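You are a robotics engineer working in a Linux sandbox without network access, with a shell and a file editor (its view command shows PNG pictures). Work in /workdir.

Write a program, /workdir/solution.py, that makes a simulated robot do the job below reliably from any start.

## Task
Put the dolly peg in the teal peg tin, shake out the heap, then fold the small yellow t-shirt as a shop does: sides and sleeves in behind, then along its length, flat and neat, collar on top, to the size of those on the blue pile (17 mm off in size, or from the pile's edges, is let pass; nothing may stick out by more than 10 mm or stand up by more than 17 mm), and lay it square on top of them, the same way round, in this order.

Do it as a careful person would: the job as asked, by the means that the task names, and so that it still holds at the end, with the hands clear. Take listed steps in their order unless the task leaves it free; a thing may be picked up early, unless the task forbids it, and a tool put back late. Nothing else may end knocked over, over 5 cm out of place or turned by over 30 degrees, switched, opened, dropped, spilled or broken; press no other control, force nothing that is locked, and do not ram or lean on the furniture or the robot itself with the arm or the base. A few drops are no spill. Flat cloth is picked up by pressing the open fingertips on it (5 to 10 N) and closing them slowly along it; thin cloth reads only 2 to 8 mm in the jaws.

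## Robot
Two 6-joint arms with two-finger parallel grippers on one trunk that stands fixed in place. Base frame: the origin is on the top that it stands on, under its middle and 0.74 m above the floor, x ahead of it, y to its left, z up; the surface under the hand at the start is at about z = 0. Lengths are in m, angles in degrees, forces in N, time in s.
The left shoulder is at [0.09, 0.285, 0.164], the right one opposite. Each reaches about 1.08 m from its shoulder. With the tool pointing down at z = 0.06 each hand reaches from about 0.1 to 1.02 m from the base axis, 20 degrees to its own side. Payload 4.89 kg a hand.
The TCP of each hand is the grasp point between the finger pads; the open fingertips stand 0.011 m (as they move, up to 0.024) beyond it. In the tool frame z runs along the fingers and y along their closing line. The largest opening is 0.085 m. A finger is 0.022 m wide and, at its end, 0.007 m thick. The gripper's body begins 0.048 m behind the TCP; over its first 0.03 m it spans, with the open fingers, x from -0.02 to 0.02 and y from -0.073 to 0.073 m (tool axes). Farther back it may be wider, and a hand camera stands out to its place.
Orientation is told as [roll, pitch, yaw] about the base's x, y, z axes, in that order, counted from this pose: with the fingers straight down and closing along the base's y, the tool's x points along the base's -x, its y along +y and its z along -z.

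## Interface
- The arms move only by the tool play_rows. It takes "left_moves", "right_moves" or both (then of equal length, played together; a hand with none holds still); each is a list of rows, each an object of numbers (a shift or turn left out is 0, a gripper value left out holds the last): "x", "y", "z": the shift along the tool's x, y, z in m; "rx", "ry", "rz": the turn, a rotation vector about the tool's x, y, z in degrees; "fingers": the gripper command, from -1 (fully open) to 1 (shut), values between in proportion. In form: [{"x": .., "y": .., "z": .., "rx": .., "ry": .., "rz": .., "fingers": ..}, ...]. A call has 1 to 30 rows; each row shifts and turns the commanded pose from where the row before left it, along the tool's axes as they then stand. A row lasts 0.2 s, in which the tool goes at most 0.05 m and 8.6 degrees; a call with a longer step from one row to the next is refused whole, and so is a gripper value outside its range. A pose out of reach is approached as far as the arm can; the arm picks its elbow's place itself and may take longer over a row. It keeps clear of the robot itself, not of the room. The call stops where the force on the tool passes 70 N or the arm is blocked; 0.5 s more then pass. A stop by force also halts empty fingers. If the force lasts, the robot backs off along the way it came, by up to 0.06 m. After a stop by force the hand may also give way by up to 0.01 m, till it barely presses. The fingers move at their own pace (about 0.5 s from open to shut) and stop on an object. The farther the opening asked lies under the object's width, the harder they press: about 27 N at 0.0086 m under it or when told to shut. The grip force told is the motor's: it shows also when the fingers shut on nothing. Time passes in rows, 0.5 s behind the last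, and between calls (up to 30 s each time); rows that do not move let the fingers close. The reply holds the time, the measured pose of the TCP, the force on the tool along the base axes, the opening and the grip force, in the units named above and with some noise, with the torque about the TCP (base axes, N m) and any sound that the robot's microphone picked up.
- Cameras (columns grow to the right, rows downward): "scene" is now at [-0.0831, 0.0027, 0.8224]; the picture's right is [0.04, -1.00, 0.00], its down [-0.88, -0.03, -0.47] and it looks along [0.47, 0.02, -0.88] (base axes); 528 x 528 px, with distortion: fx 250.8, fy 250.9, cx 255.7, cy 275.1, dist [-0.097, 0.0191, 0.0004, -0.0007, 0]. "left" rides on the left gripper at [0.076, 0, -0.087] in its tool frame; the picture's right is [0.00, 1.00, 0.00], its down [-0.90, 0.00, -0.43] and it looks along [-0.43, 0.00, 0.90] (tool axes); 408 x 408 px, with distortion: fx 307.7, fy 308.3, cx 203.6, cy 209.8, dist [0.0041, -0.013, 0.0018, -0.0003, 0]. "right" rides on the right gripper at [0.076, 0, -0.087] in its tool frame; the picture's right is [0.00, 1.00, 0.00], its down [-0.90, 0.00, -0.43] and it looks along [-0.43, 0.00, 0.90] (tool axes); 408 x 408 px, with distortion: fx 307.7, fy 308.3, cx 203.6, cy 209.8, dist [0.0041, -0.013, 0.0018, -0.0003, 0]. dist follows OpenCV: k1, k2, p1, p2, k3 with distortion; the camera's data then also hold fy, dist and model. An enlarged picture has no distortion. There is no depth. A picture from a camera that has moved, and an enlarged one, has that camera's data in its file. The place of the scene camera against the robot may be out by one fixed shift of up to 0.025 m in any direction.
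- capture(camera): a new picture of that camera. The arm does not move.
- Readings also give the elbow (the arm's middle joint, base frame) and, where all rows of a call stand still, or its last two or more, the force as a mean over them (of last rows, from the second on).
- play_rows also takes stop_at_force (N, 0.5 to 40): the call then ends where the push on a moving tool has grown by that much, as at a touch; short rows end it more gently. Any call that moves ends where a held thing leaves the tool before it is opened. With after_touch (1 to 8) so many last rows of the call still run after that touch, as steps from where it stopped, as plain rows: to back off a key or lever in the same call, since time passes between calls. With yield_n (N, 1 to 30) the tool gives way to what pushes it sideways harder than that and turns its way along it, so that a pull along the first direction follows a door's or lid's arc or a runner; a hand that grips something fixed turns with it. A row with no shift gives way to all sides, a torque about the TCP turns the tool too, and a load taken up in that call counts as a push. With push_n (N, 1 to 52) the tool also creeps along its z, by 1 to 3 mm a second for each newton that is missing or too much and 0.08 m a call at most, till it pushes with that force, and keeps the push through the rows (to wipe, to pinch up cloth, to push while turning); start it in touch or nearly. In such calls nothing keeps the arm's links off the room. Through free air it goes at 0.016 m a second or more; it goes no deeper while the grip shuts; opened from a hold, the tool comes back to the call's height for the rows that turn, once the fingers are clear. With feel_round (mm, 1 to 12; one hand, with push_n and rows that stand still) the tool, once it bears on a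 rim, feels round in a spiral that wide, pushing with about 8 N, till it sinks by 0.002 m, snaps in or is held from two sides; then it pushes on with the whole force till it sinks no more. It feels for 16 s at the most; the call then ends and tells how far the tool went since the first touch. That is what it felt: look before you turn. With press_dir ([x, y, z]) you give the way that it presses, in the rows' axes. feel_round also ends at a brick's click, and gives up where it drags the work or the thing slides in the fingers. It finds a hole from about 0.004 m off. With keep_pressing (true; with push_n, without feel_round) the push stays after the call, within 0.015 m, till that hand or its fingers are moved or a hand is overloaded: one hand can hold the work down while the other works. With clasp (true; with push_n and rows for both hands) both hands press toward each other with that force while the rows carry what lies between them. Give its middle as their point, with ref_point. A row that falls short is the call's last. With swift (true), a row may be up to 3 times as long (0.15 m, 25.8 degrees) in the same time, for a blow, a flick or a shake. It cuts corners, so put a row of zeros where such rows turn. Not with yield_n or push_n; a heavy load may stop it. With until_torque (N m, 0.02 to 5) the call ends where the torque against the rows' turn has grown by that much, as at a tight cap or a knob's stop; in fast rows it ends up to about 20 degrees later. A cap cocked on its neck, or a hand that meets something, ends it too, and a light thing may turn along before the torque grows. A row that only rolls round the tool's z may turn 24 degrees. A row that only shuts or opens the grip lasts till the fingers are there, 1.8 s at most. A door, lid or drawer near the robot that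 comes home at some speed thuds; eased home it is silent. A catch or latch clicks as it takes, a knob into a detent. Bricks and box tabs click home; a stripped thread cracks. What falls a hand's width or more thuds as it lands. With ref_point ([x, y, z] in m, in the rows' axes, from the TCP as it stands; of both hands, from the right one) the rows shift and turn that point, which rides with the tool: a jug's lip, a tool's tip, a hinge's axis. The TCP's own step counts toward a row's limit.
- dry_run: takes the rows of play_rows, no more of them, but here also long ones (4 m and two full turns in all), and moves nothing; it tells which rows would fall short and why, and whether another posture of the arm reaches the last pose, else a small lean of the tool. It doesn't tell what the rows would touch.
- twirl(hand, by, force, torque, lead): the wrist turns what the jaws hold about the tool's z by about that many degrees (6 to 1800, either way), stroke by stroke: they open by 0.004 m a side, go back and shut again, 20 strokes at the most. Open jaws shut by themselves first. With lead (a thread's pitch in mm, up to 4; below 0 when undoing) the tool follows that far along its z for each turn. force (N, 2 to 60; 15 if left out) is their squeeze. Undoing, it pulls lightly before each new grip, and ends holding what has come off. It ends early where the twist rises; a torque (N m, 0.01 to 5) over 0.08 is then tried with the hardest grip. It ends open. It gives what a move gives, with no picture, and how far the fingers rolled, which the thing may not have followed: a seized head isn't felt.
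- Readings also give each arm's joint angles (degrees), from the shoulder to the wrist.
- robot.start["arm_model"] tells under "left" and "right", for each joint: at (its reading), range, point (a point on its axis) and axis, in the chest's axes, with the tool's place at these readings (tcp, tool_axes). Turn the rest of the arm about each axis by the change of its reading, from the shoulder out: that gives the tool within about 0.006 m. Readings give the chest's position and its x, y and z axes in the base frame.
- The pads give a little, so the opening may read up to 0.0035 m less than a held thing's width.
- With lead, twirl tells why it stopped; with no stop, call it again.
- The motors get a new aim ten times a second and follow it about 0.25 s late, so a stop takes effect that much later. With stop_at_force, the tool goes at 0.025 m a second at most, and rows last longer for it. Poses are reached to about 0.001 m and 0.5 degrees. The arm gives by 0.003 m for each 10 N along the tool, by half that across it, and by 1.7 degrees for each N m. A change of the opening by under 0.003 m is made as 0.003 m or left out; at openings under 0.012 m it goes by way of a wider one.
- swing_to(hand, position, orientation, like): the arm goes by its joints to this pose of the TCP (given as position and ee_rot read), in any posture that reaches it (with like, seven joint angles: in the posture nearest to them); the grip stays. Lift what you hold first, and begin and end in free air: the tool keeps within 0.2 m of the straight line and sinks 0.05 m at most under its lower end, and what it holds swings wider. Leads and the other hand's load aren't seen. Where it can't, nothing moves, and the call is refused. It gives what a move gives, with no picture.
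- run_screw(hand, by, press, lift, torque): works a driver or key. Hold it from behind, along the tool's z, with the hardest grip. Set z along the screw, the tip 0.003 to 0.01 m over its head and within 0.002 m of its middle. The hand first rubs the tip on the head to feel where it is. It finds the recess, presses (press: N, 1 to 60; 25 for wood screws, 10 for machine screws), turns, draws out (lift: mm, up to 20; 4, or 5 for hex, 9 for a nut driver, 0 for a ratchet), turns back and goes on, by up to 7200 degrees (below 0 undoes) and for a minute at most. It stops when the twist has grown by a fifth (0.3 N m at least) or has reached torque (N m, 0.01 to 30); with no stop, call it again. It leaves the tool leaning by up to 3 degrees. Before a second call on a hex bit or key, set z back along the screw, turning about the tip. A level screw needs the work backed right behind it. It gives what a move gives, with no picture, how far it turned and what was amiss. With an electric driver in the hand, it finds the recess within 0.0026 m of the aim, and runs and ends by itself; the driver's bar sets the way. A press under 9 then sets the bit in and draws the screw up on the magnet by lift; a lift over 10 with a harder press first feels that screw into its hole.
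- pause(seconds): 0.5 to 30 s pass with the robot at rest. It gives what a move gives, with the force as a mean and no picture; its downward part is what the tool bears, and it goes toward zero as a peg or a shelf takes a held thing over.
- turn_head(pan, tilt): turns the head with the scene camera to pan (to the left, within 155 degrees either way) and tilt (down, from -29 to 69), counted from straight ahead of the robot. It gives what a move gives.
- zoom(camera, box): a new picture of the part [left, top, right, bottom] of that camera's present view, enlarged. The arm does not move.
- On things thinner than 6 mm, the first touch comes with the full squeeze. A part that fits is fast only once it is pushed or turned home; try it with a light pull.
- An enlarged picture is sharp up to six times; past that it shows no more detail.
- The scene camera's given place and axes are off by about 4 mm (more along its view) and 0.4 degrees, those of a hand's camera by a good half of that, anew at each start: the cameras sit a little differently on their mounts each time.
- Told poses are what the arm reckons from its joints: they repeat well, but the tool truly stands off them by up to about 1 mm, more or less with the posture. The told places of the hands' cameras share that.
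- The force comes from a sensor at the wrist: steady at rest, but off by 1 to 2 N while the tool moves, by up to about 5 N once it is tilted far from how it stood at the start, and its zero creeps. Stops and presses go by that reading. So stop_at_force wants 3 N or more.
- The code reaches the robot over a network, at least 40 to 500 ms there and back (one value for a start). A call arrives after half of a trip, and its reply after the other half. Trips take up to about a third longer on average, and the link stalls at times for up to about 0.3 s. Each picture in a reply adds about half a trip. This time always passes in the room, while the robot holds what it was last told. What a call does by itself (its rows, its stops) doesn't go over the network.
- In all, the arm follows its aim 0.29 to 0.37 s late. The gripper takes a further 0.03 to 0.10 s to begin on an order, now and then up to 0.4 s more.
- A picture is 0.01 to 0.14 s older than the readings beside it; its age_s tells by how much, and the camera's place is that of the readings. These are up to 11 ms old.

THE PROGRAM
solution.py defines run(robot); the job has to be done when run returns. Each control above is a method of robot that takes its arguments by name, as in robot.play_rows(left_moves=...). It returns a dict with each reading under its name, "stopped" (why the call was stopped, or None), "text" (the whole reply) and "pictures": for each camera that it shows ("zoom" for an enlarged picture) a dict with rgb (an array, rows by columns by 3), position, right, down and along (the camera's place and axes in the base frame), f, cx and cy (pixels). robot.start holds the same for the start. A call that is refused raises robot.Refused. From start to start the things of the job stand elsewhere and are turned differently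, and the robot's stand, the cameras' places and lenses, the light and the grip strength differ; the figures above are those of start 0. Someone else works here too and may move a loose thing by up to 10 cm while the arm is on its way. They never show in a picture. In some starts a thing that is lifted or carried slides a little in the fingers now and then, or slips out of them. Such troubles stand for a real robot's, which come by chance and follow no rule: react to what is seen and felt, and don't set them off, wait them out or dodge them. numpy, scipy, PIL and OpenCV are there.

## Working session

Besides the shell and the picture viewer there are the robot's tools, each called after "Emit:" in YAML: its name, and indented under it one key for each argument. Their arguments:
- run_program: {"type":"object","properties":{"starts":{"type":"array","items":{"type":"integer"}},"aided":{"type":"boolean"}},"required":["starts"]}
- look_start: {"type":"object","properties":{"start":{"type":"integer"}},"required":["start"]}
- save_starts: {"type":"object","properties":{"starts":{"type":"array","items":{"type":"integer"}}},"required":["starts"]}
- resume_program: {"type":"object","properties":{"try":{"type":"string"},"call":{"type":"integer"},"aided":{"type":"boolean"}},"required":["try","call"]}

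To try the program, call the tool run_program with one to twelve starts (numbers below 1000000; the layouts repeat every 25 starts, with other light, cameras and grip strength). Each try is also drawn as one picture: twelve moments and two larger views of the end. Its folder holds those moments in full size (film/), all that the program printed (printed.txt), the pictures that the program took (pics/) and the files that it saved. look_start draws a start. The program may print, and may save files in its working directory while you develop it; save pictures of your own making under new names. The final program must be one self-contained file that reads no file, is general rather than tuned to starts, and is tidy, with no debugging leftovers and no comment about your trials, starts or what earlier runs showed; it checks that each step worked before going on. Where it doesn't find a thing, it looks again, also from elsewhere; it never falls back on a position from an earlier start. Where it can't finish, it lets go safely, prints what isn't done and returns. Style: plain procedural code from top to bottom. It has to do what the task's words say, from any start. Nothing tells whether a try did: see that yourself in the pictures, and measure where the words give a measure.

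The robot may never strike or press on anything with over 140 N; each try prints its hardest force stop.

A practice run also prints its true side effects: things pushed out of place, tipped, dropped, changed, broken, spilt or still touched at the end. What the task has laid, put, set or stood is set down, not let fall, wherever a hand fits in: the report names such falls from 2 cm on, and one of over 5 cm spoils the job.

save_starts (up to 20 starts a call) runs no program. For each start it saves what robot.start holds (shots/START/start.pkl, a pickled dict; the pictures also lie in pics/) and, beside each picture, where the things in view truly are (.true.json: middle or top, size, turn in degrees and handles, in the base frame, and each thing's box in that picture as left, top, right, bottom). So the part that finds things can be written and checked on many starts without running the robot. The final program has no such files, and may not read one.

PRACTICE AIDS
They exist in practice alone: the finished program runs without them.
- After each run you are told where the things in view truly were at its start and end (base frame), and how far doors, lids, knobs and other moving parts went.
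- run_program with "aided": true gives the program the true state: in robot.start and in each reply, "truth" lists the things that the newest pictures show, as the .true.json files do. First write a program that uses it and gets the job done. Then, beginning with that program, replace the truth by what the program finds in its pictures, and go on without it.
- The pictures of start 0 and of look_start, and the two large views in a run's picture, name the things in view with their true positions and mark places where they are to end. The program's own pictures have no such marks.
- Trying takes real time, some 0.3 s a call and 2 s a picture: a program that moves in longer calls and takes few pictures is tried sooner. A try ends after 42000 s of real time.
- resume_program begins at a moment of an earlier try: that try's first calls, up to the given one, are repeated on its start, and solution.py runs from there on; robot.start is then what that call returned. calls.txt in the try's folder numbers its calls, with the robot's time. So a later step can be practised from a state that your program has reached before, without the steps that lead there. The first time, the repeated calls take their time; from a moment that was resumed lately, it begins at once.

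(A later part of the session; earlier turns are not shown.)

View /workdir/tmp/b.png

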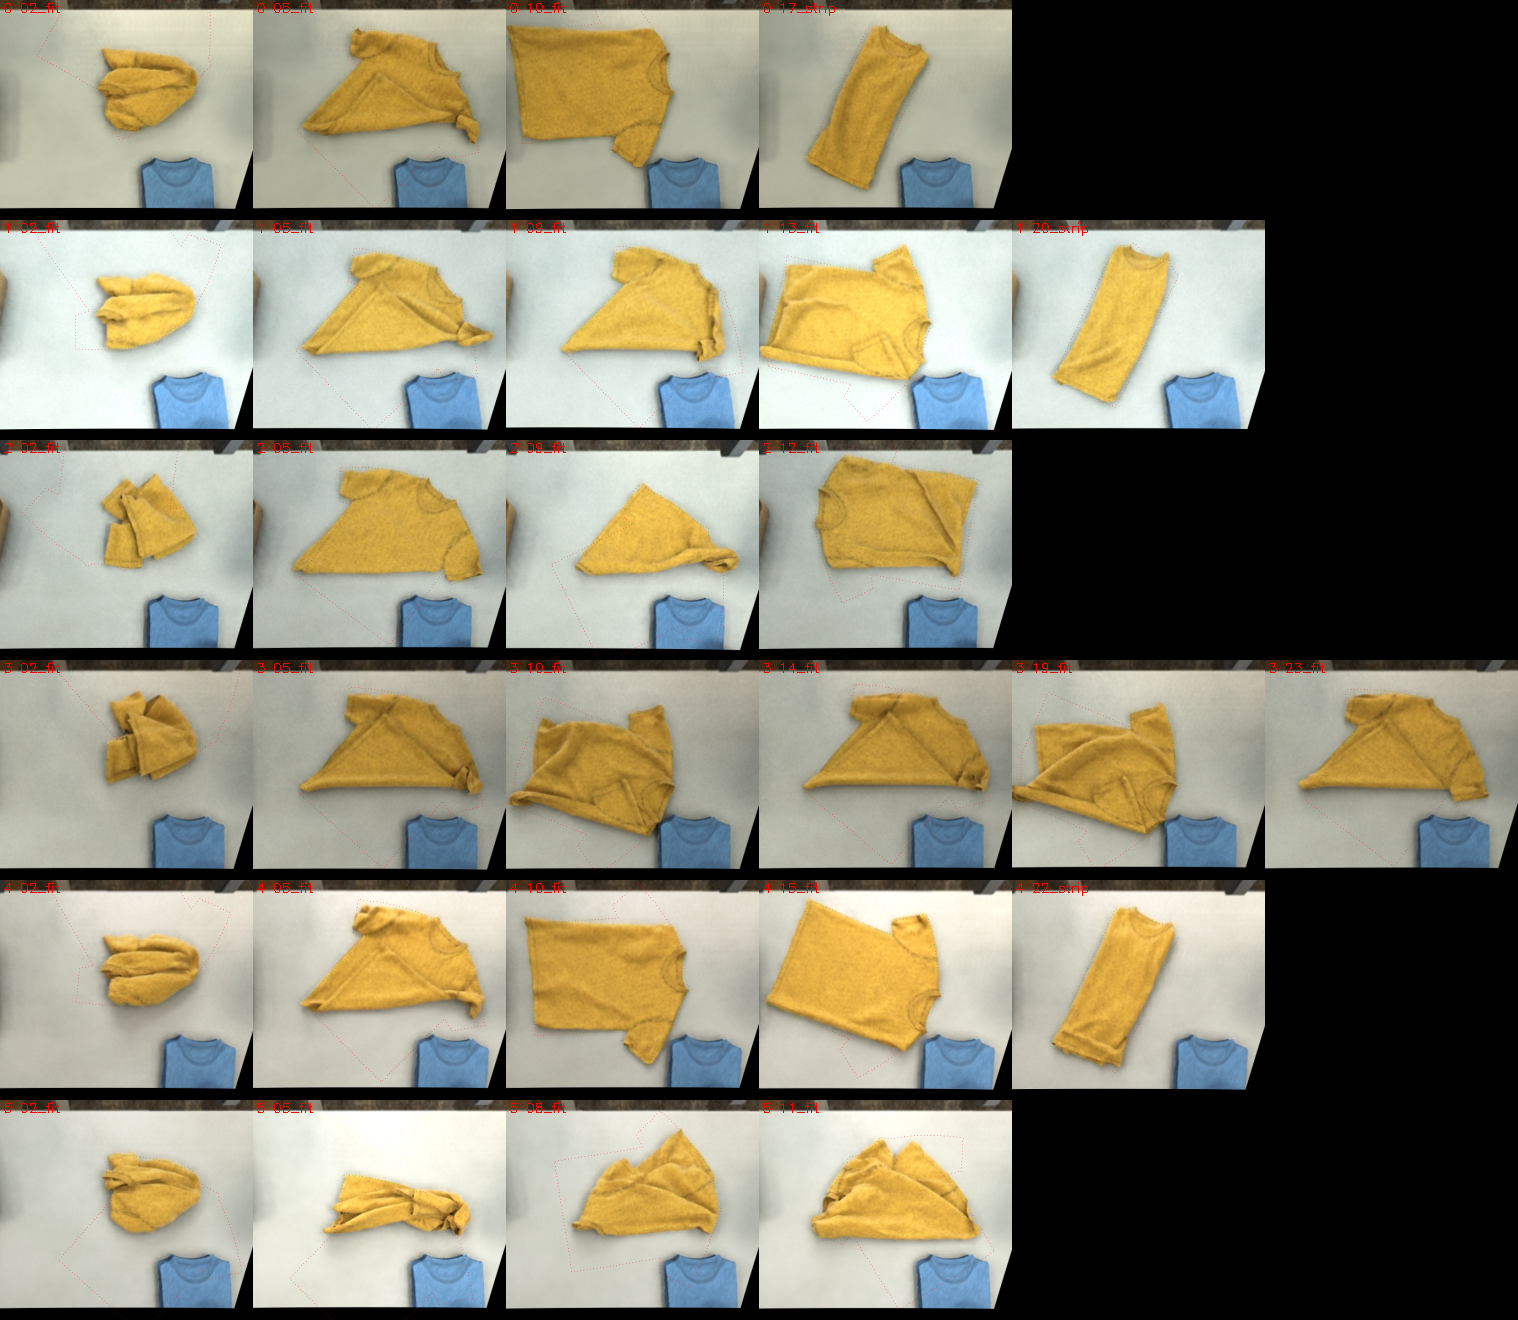

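View /workdir/tmp/a.png

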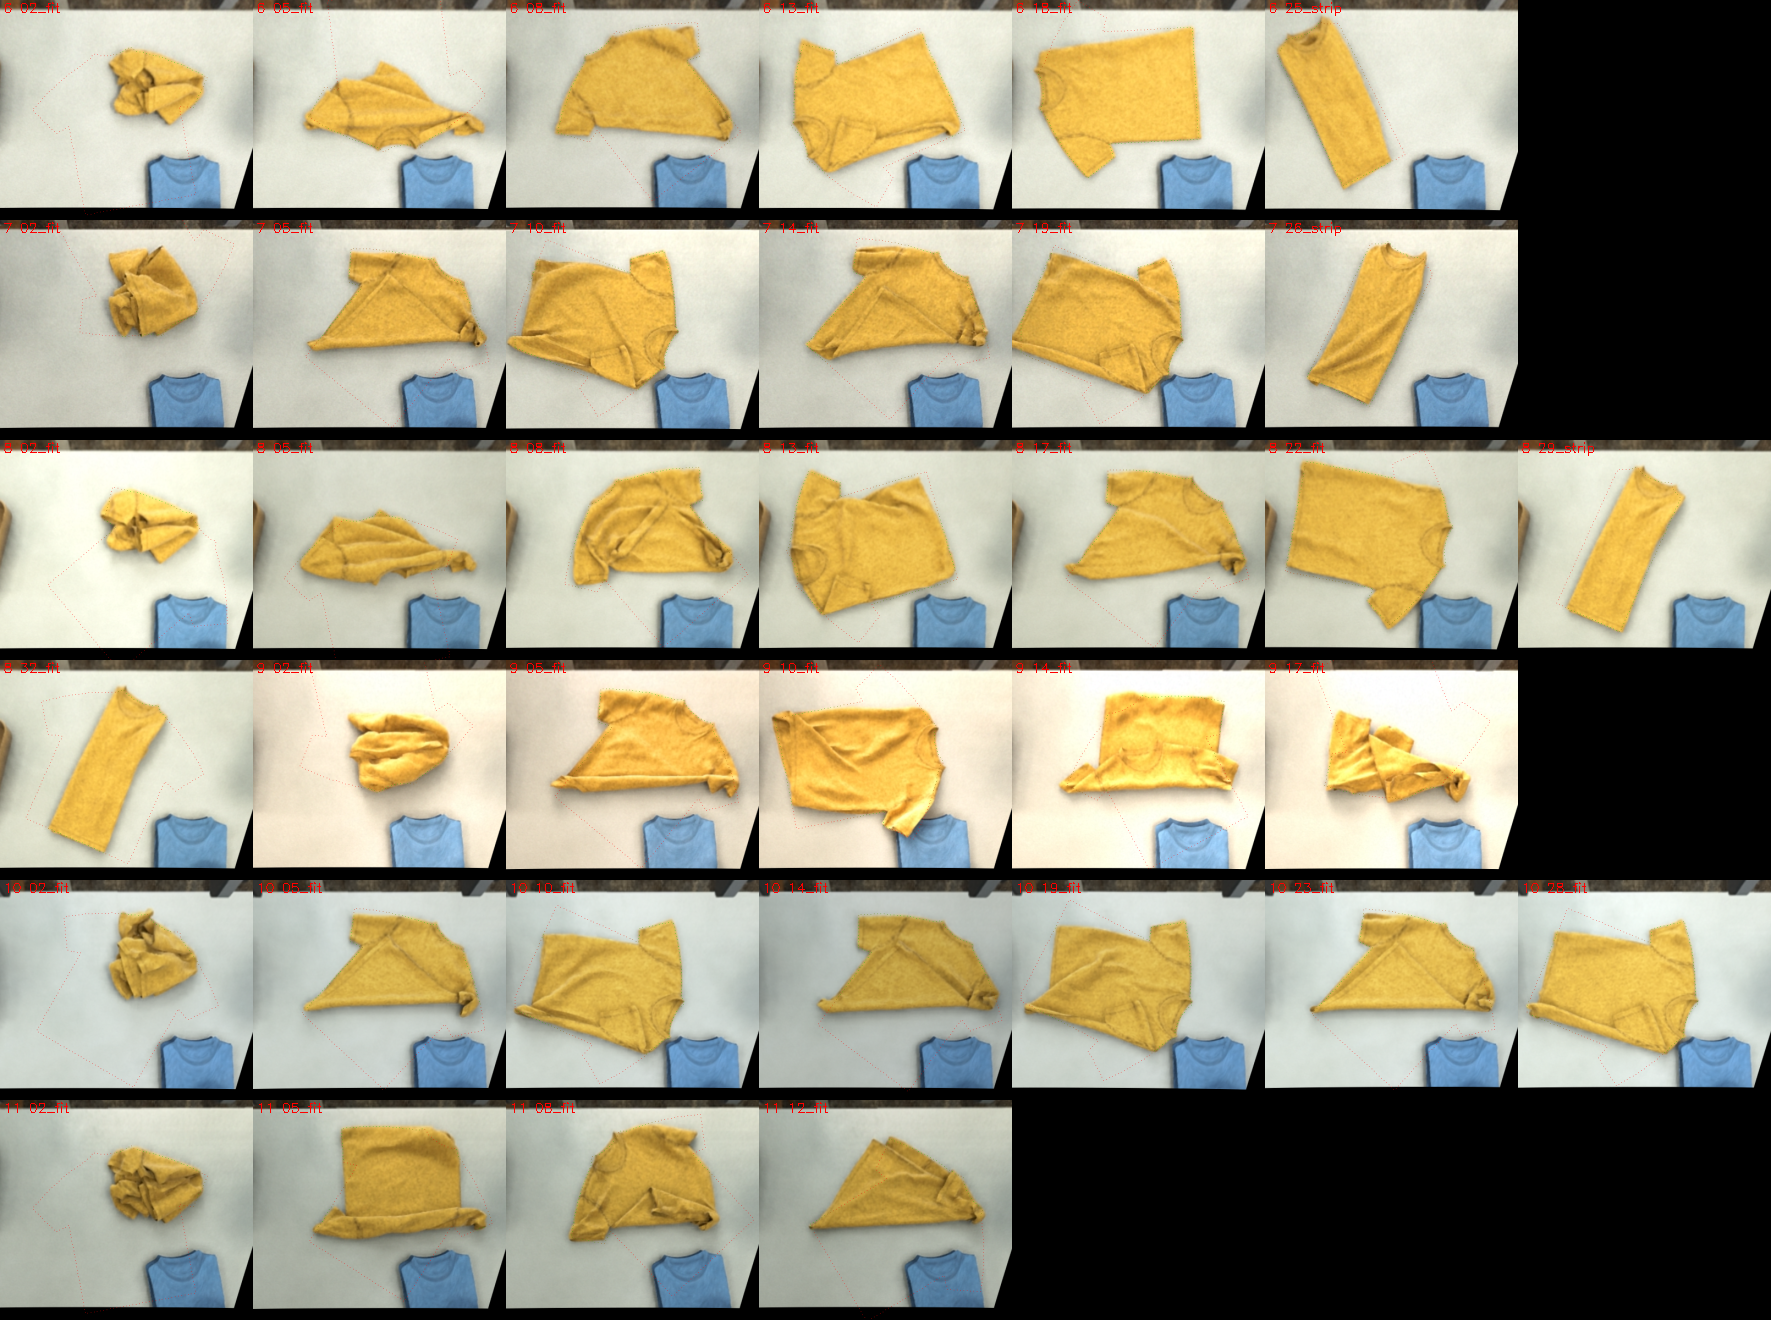

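```bash
cd /workdir; python3 vm.py 018 'z.*strip|carry|end' 0.95 0 1 4 6 7 8; grep -h "PROFILE\|TROUBLE\|FAILED\|^{'ug" runs/018_start{0,1,2,3,4,5,6,7,8,9,10,11}/log.txt | cut -c1-230
```

```text
(1900, 1900, 3)
{'ug': 0.105, 'shake': 0, 'push': 6, 'w': 0.03, 'lean': 0, 'stretch': 0.004, 'wx': 0.036}
PROFILE strip [  0.664  -0.09  -25.   ] lo [-72. -73. -75. -76. -77. -76. -73. -75. -80. -85.] hi [99. 93. 88. 85. 85. 87. 90. 93. 96. 99.] v -1.0 429.0
PROFILE end [ 0.325 -0.182  3.   ] lo [-113. -114. -106.  -97.  -87.  -77.   nan   nan   nan   nan] hi [102. 113. 120. 112. 102.  70.  nan  nan  nan  nan] v 5.0 243.0
{'ug': 0.125, 'shake': 1, 'push': 6, 'w': 0.03, 'lean': 0, 'stretch': 0.004, 'wx': 0.05}
TROUBLE a pose was out of reach
PROFILE strip [  0.664  -0.09  -25.   ] lo [ -98.  -97.  -92.  -89.  -88.  -86.  -88.  -89.  -93. -101.] hi [64. 74. 78. 80. 82. 84. 84. 80. 77. 76.] v -17.0 428.0
PROFILE end [ 0.338 -0.209  7.   ] lo [ -79. -102.  -96.  -93.  -89.  -87.   nan   nan   nan   nan] hi [103. 120. 123. 109.  98.  81.  nan  nan  nan  nan] v 16.0 249.0
{'ug': 0.145, 'shake': 0, 'push': 9, 'w': 0.03, 'lean': 0, 'stretch': 0.004, 'wx': 0.036}
{'ug': 0.105, 'shake': 1, 'push': 9, 'w': 0.04, 'lean': 0, 'stretch': 0.004, 'wx': 0.05}
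{'ug': 0.125, 'shake': 0, 'push': 6, 'w': 0.04, 'lean': 22, 'stretch': 0.004, 'wx': 0.036}
PROFILE strip [  0.664  -0.09  -25.   ] lo [-92. -92. -90. -89. -89. -90. -91. -91. -93. -96.] hi [80. 82. 82. 84. 85. 85. 82. 79. 87. 94.] v 3.0 443.0
PROFILE end [ 0.333 -0.247 -5.   ] lo [-107. -131. -125. -115.  -97.   nan   nan   nan   nan   nan] hi [128. 128. 120. 117. 100.  nan  nan  nan  nan  nan] v 2.0 234.0
{'ug': 0.145, 'shake': 1, 'push': 6, 'w': 0.04, 'lean': 22, 'stretch': 0.004, 'wx': 0.05}
{'ug': 0.105, 'shake': 0, 'push': 9, 'w': 0.03, 'lean': 22, 'stretch': 0.009, 'wx': 0.036}
PROFILE strip [ 0.674  0.18  25.   ] lo [-95. -93. -91. -90. -88. -88. -88. -89. -91. -90.] hi [78. 82. 83. 81. 81. 80. 78. 75. 67. 61.] v -10.0 436.0
PROFILE end [ 0.335 -0.204  1.   ] lo [-101. -100.  -97.  -93.  -89.  -84.   nan   nan   nan   nan] hi [104. 131. 135. 132. 112.  86.  nan  nan  nan  nan] v 0.0 247.0
{'ug': 0.125, 'shake': 1, 'push': 9, 'w': 0.03, 'lean': 22, 'stretch': 0.009, 'wx': 0.05}
PROFILE strip [  0.664  -0.09  -25.   ] lo [-94. -93. -89. -85. -83. -83. -83. -86. -89. -98.] hi [72. 81. 83. 84. 84. 86. 87. 85. 84. 83.] v -24.0 427.0
PROFILE end [ 0.336 -0.204  4.   ] lo [-62. -86. -83. -80. -79. -54.  nan  nan  nan  nan] hi [119. 139. 132. 117. 105.  90.  nan  nan  nan  nan] v 16.0 243.0
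{'ug': 0.145, 'shake': 0, 'push': 6, 'w': 0.03, 'lean': 40, 'stretch': 0.009, 'wx': 0.036}
PROFILE strip [  0.664  -0.09  -25.   ] lo [-65. -67. -68. -70. -71. -72. -73. -73. -72. -71.] hi [92. 87. 80. 79. 76. 79. 82. 86. 89. 93.] v 2.0 441.0
{'ug': 0.105, 'shake': 1, 'push': 6, 'w': 0.04, 'lean': 40, 'stretch': 0.009, 'wx': 0.05}
{'ug': 0.125, 'shake': 0, 'push': 9, 'w': 0.04, 'lean': 40, 'stretch': 0.009, 'wx': 0.036}
{'ug': 0.145, 'shake': 1, 'push': 9, 'w': 0.04, 'lean': 40, 'stretch': 0.009, 'wx': 0.05}
```

View /workdir/tmp/a.png

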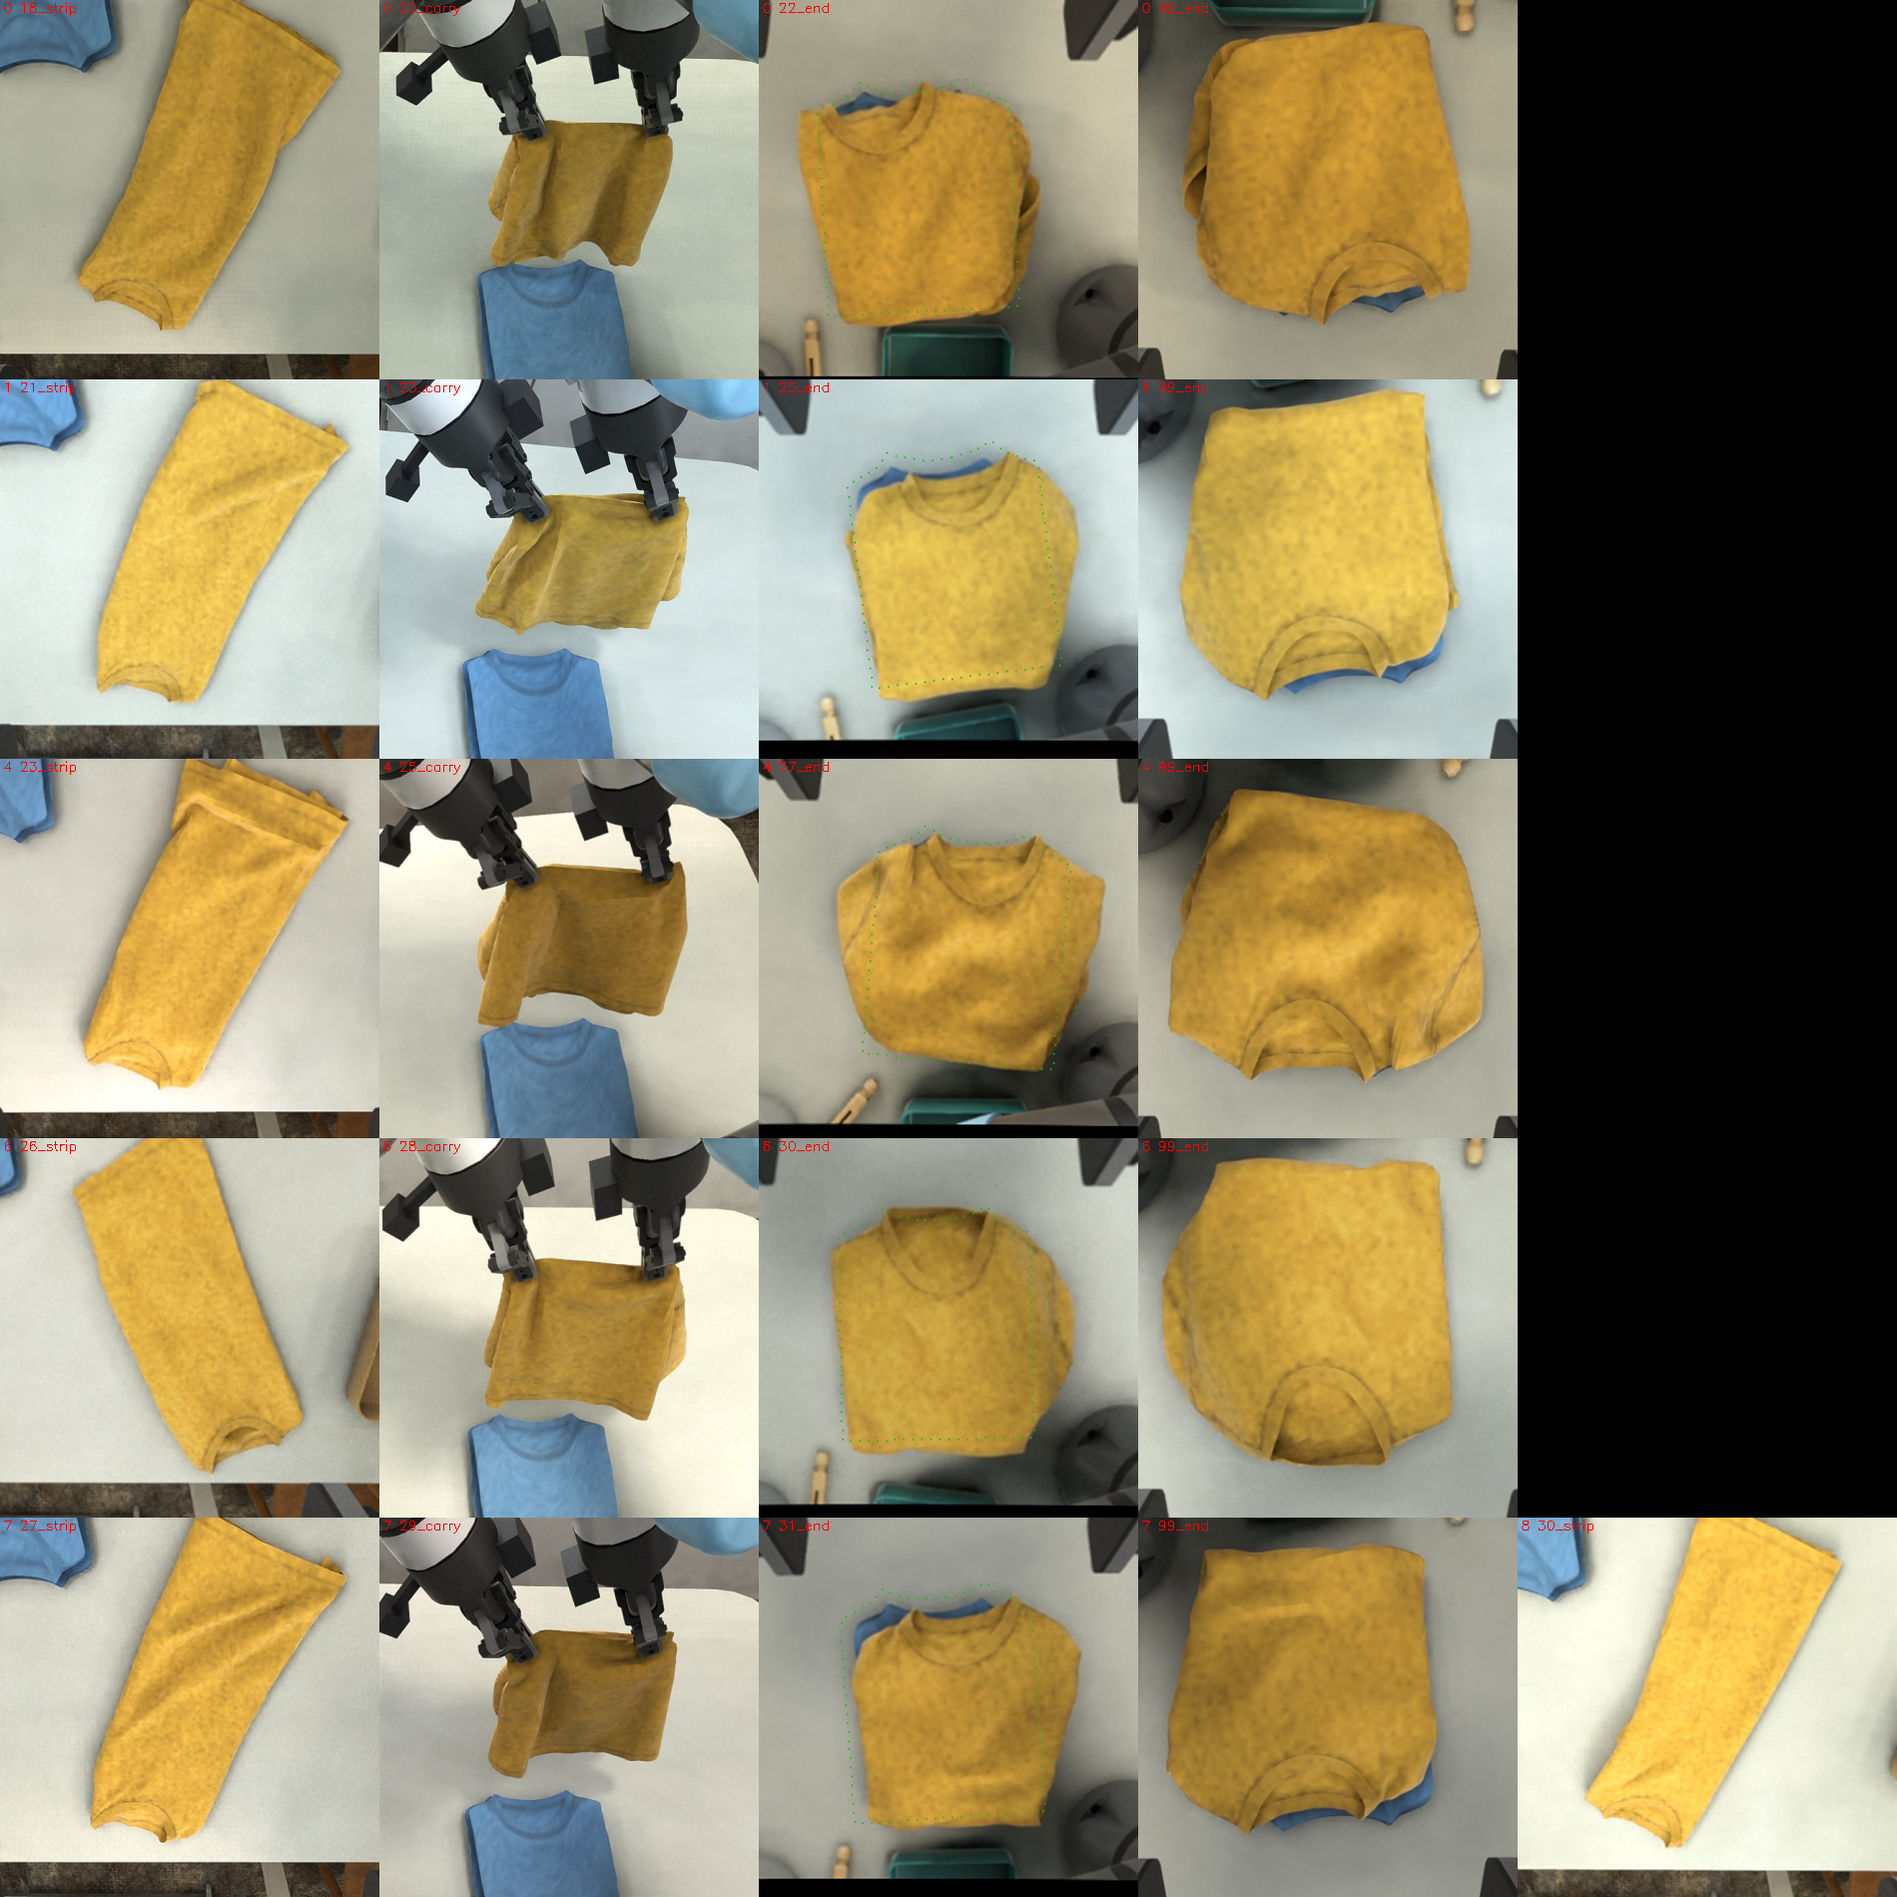

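```bash
cd /workdir && ls && wc -l *.py && cat p1_motion.py
```

```text
__pycache__
core.py
data14.py
dev.py
e.py
fit.py
ghost.py
lib.py
log.txt
mk.sh
mock.py
mont.py
old
p1_motion.py
p2_sight.py
p3_shirt.py
p4_cloth.py
pics
runs
scan.py
shots
solution.py
start0
tmp
tools_m.py
vis.py
vm.py
  169 core.py
   19 data14.py
   42 dev.py
  106 e.py
   82 fit.py
   45 ghost.py
  144 lib.py
   69 mock.py
   14 mont.py
  180 p1_motion.py
  159 p2_sight.py
   28 p3_shirt.py
  249 p4_cloth.py
   28 scan.py
  764 solution.py
   17 tools_m.py
   28 vis.py
   26 vm.py
 2169 total
import numpy as np
import cv2
from scipy import ndimage, spatial
from scipy.spatial.transform import Rotation

HANDS = ('left', 'right')
SIDE = {'left': 1, 'right': -1}
OTHER = {'left': 'right', 'right': 'left'}
OPEN = 0.085
TIP = 0.023         # from the TCP to the ends of the nearly shut fingers
WRIST = 0.265       # from the fingertips to the wrist
NOW = {'reply': None, 'aim': {}}


class Trouble(Exception):
    """A step did not go as planned."""


# ---------------------------------------------------------------- plane geometry

def unit(v):
    return np.asarray(v, float) / max(np.linalg.norm(v), 1e-9)


def heading(degrees):
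    return np.array([np.cos(np.radians(degrees)), np.sin(np.radians(degrees))])


def bearing(v):
    return float(np.degrees(np.arctan2(v[1], v[0])))


def wrapped(degrees):
    return (degrees + 180) % 360 - 180


def frame_of(pose):
    """A pose is (x, y, direction of the collar). Rows: across the shirt (u) and down its length (v)."""
    return np.array([heading(pose[2] - 90), -heading(pose[2])])


def on_table(pose, uv):
    return np.asarray(pose[:2]) + np.asarray(uv, float) @ frame_of(pose)


def on_shirt(pose, xy):
    return (np.asarray(xy, float) - pose[:2]) @ frame_of(pose).T


# ---------------------------------------------------------------- moving the hands

def stance(xy, z, yaw, width, lean=(0.0, 0.0)):
    """Place of the fingertips, yaw, lean (degrees, toward where the fingers point) and opening."""
    return np.array([xy[0], xy[1], z, yaw, lean[0], lean[1], width], float)


def varied(s, xy=None, z=None, yaw=None, width=None, lean=None):
    return stance(s[:2] if xy is None else xy, s[2] if z is None else z, s[3] if yaw is None else yaw,
                  s[6] if width is None else width, s[4:6] if lean is None else lean)


def tool_axes(s):
    turn = Rotation.from_rotvec([s[5], -s[4], 0], degrees=True) * Rotation.from_euler('z', s[3], degrees=True)
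    return turn.as_matrix() * [-1, 1, -1]


def heard(reply):
    if 'left_position' in reply:
        NOW['reply'] = reply
    return reply


def opening(hand):
    return NOW['reply'][hand + '_grip_width']


def standing(hand):
    """The hand's stance now; the orientation last asked for is kept where the reading agrees with it."""
    axes = Rotation.from_euler('xyz', NOW['reply'][hand + '_ee_rot'], degrees=True).as_matrix() * [-1, 1, -1]
    lean = np.degrees(np.arccos(np.clip(-axes[2, 2], -1, 1))) * unit(axes[:2, 2])
    yaw = bearing(-(Rotation.from_rotvec([-lean[1], lean[0], 0], degrees=True).as_matrix() @ axes)[:2, 0])
    tip = np.array(NOW['reply'][hand + '_position']) + TIP * axes[:, 2]
    s, aim = stance(tip, tip[2], yaw, opening(hand), lean), NOW['aim'].get(hand)
    if aim is not None:
        s[6] = aim[6]
        if not NOW['reply'].get('stopped') and abs(wrapped(aim[3] - yaw)) + np.linalg.norm(aim[4:6] - lean) < 2:
            s[3:6] = aim[3:6]
    return s


def arm_heading(hand, s):
    wrist = s[:2] - WRIST * tool_axes(s)[:2, 2] - [0.06, 0.42 * SIDE[hand]]
    return bearing(wrist) + SIDE[hand] * np.degrees(np.arcsin(min(0.127 / np.linalg.norm(wrist), 1)))


def wrist_roll(hand, s):
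    return wrapped(s[3] - arm_heading(hand, s))


def easy_yaw(hand, xy, yaw):
    """That yaw or its opposite, whichever rolls the wrist less."""
    return yaw if abs(wrist_roll(hand, stance(xy, 0, yaw, 0))) <= 90 else yaw + 180


def fingers(width):
    return float(np.clip(1 - 2 * width / OPEN, -1, 1))


def row_between(a, b):
    before, after = tool_axes(a), tool_axes(b)
    shift = before.T @ (b[:3] - a[:3] - TIP * (after[:, 2] - before[:, 2]))
    return np.r_[shift, Rotation.from_matrix(before.T @ after).as_rotvec(degrees=True)]


def rows_along(ways, step, turn):
    """Rows that take the hands through their stances in time with each other."""
    rows = {hand: [] for hand in ways}
    last = {hand: standing(hand) for hand in ways}
    for index in range(max(len(way) for way in ways.values())):
        legs, count = {}, 1
        for hand, way in ways.items():
            a, b = last[hand].copy(), way[min(index, len(way) - 1)].copy()
            a[3], b[3] = (arm_heading(hand, s) + wrist_roll(hand, s) for s in (a, b))
            parts = np.array([row_between(a + (b - a) * k / 4, a + (b - a) * (k + 1) / 4) for k in range(4)])
            size = max(np.linalg.norm(parts[:, :3], axis=1).max() / step, np.linalg.norm(parts[:, 3:], axis=1).max() / turn)
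            count = max(count, int(np.ceil(4 * size)))
            legs[hand], last[hand] = (a, b), b
        for hand, (a, b) in legs.items():
            for k in range(count):
                row = row_between(a + (b - a) * k / count, a + (b - a) * (k + 1) / count)
                rows[hand].append(dict(zip(('x', 'y', 'z', 'rx', 'ry', 'rz'), np.round(row, 6).tolist())))
            if abs(b[6] - a[6]) > 0.0005:
                rows[hand][-count]['fingers'] = fingers(b[6])
    return rows


def play(robot, rows, **options):
    reply = heard(robot.play_rows(**{hand + '_moves': r for hand, r in rows.items()}, **options))
    trace(reply, rows)
    return reply


def move(robot, ways, step=0.048, turn=8.2, **options):
    """Takes the hands along their ways and makes sure that they arrived."""
    rows = rows_along(ways, step, turn)
    total = len(next(iter(rows.values())))
    for first in range(0, total, 30):
        reply = play(robot, {hand: r[first:first + 30] for hand, r in rows.items()}, **options)
        if reply['stopped'] or 'out of reach' in reply['text']:
            for hand in ways:
                NOW['aim'].pop(hand, None)
            if 'stop_at_force' in options and 'as was asked' in (reply['stopped'] or ''):
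                return
            raise Trouble(reply['stopped'] or 'a pose was out of reach')
    for hand, way in ways.items():
        NOW['aim'][hand] = way[-1].copy()
        if np.linalg.norm(standing(hand)[:3] - way[-1][:3]) > 0.02:
            raise Trouble('the %s hand did not get where it was sent' % hand)


def in_reach(robot, ways):
    rows = rows_along(ways, 0.3, 60)
    text = robot.dry_run(**{hand + '_moves': r for hand, r in rows.items()})['text']
    say('   dry:', text[:300].replace('\n', ' '))
    return 'every row is in reach' in text


def over(hand, goal, clear=0.08):
    """A way through free air: up, across and down to the goal."""
    start = standing(hand)
    return [varied(start, z=max(start[2], clear)), varied(goal, z=max(goal[2], clear)), goal]


def parked(hand):
    return stance((0.42, 0.48 * SIDE[hand]), 0.25, 0, OPEN)


def travel(robot, goals, clear=0.08):
    """Brings hands to their goals; one that has no goal gets out of the way."""
    move(robot, {hand: over(hand, goals.get(hand, parked(hand)), clear) for hand in HANDS})
```

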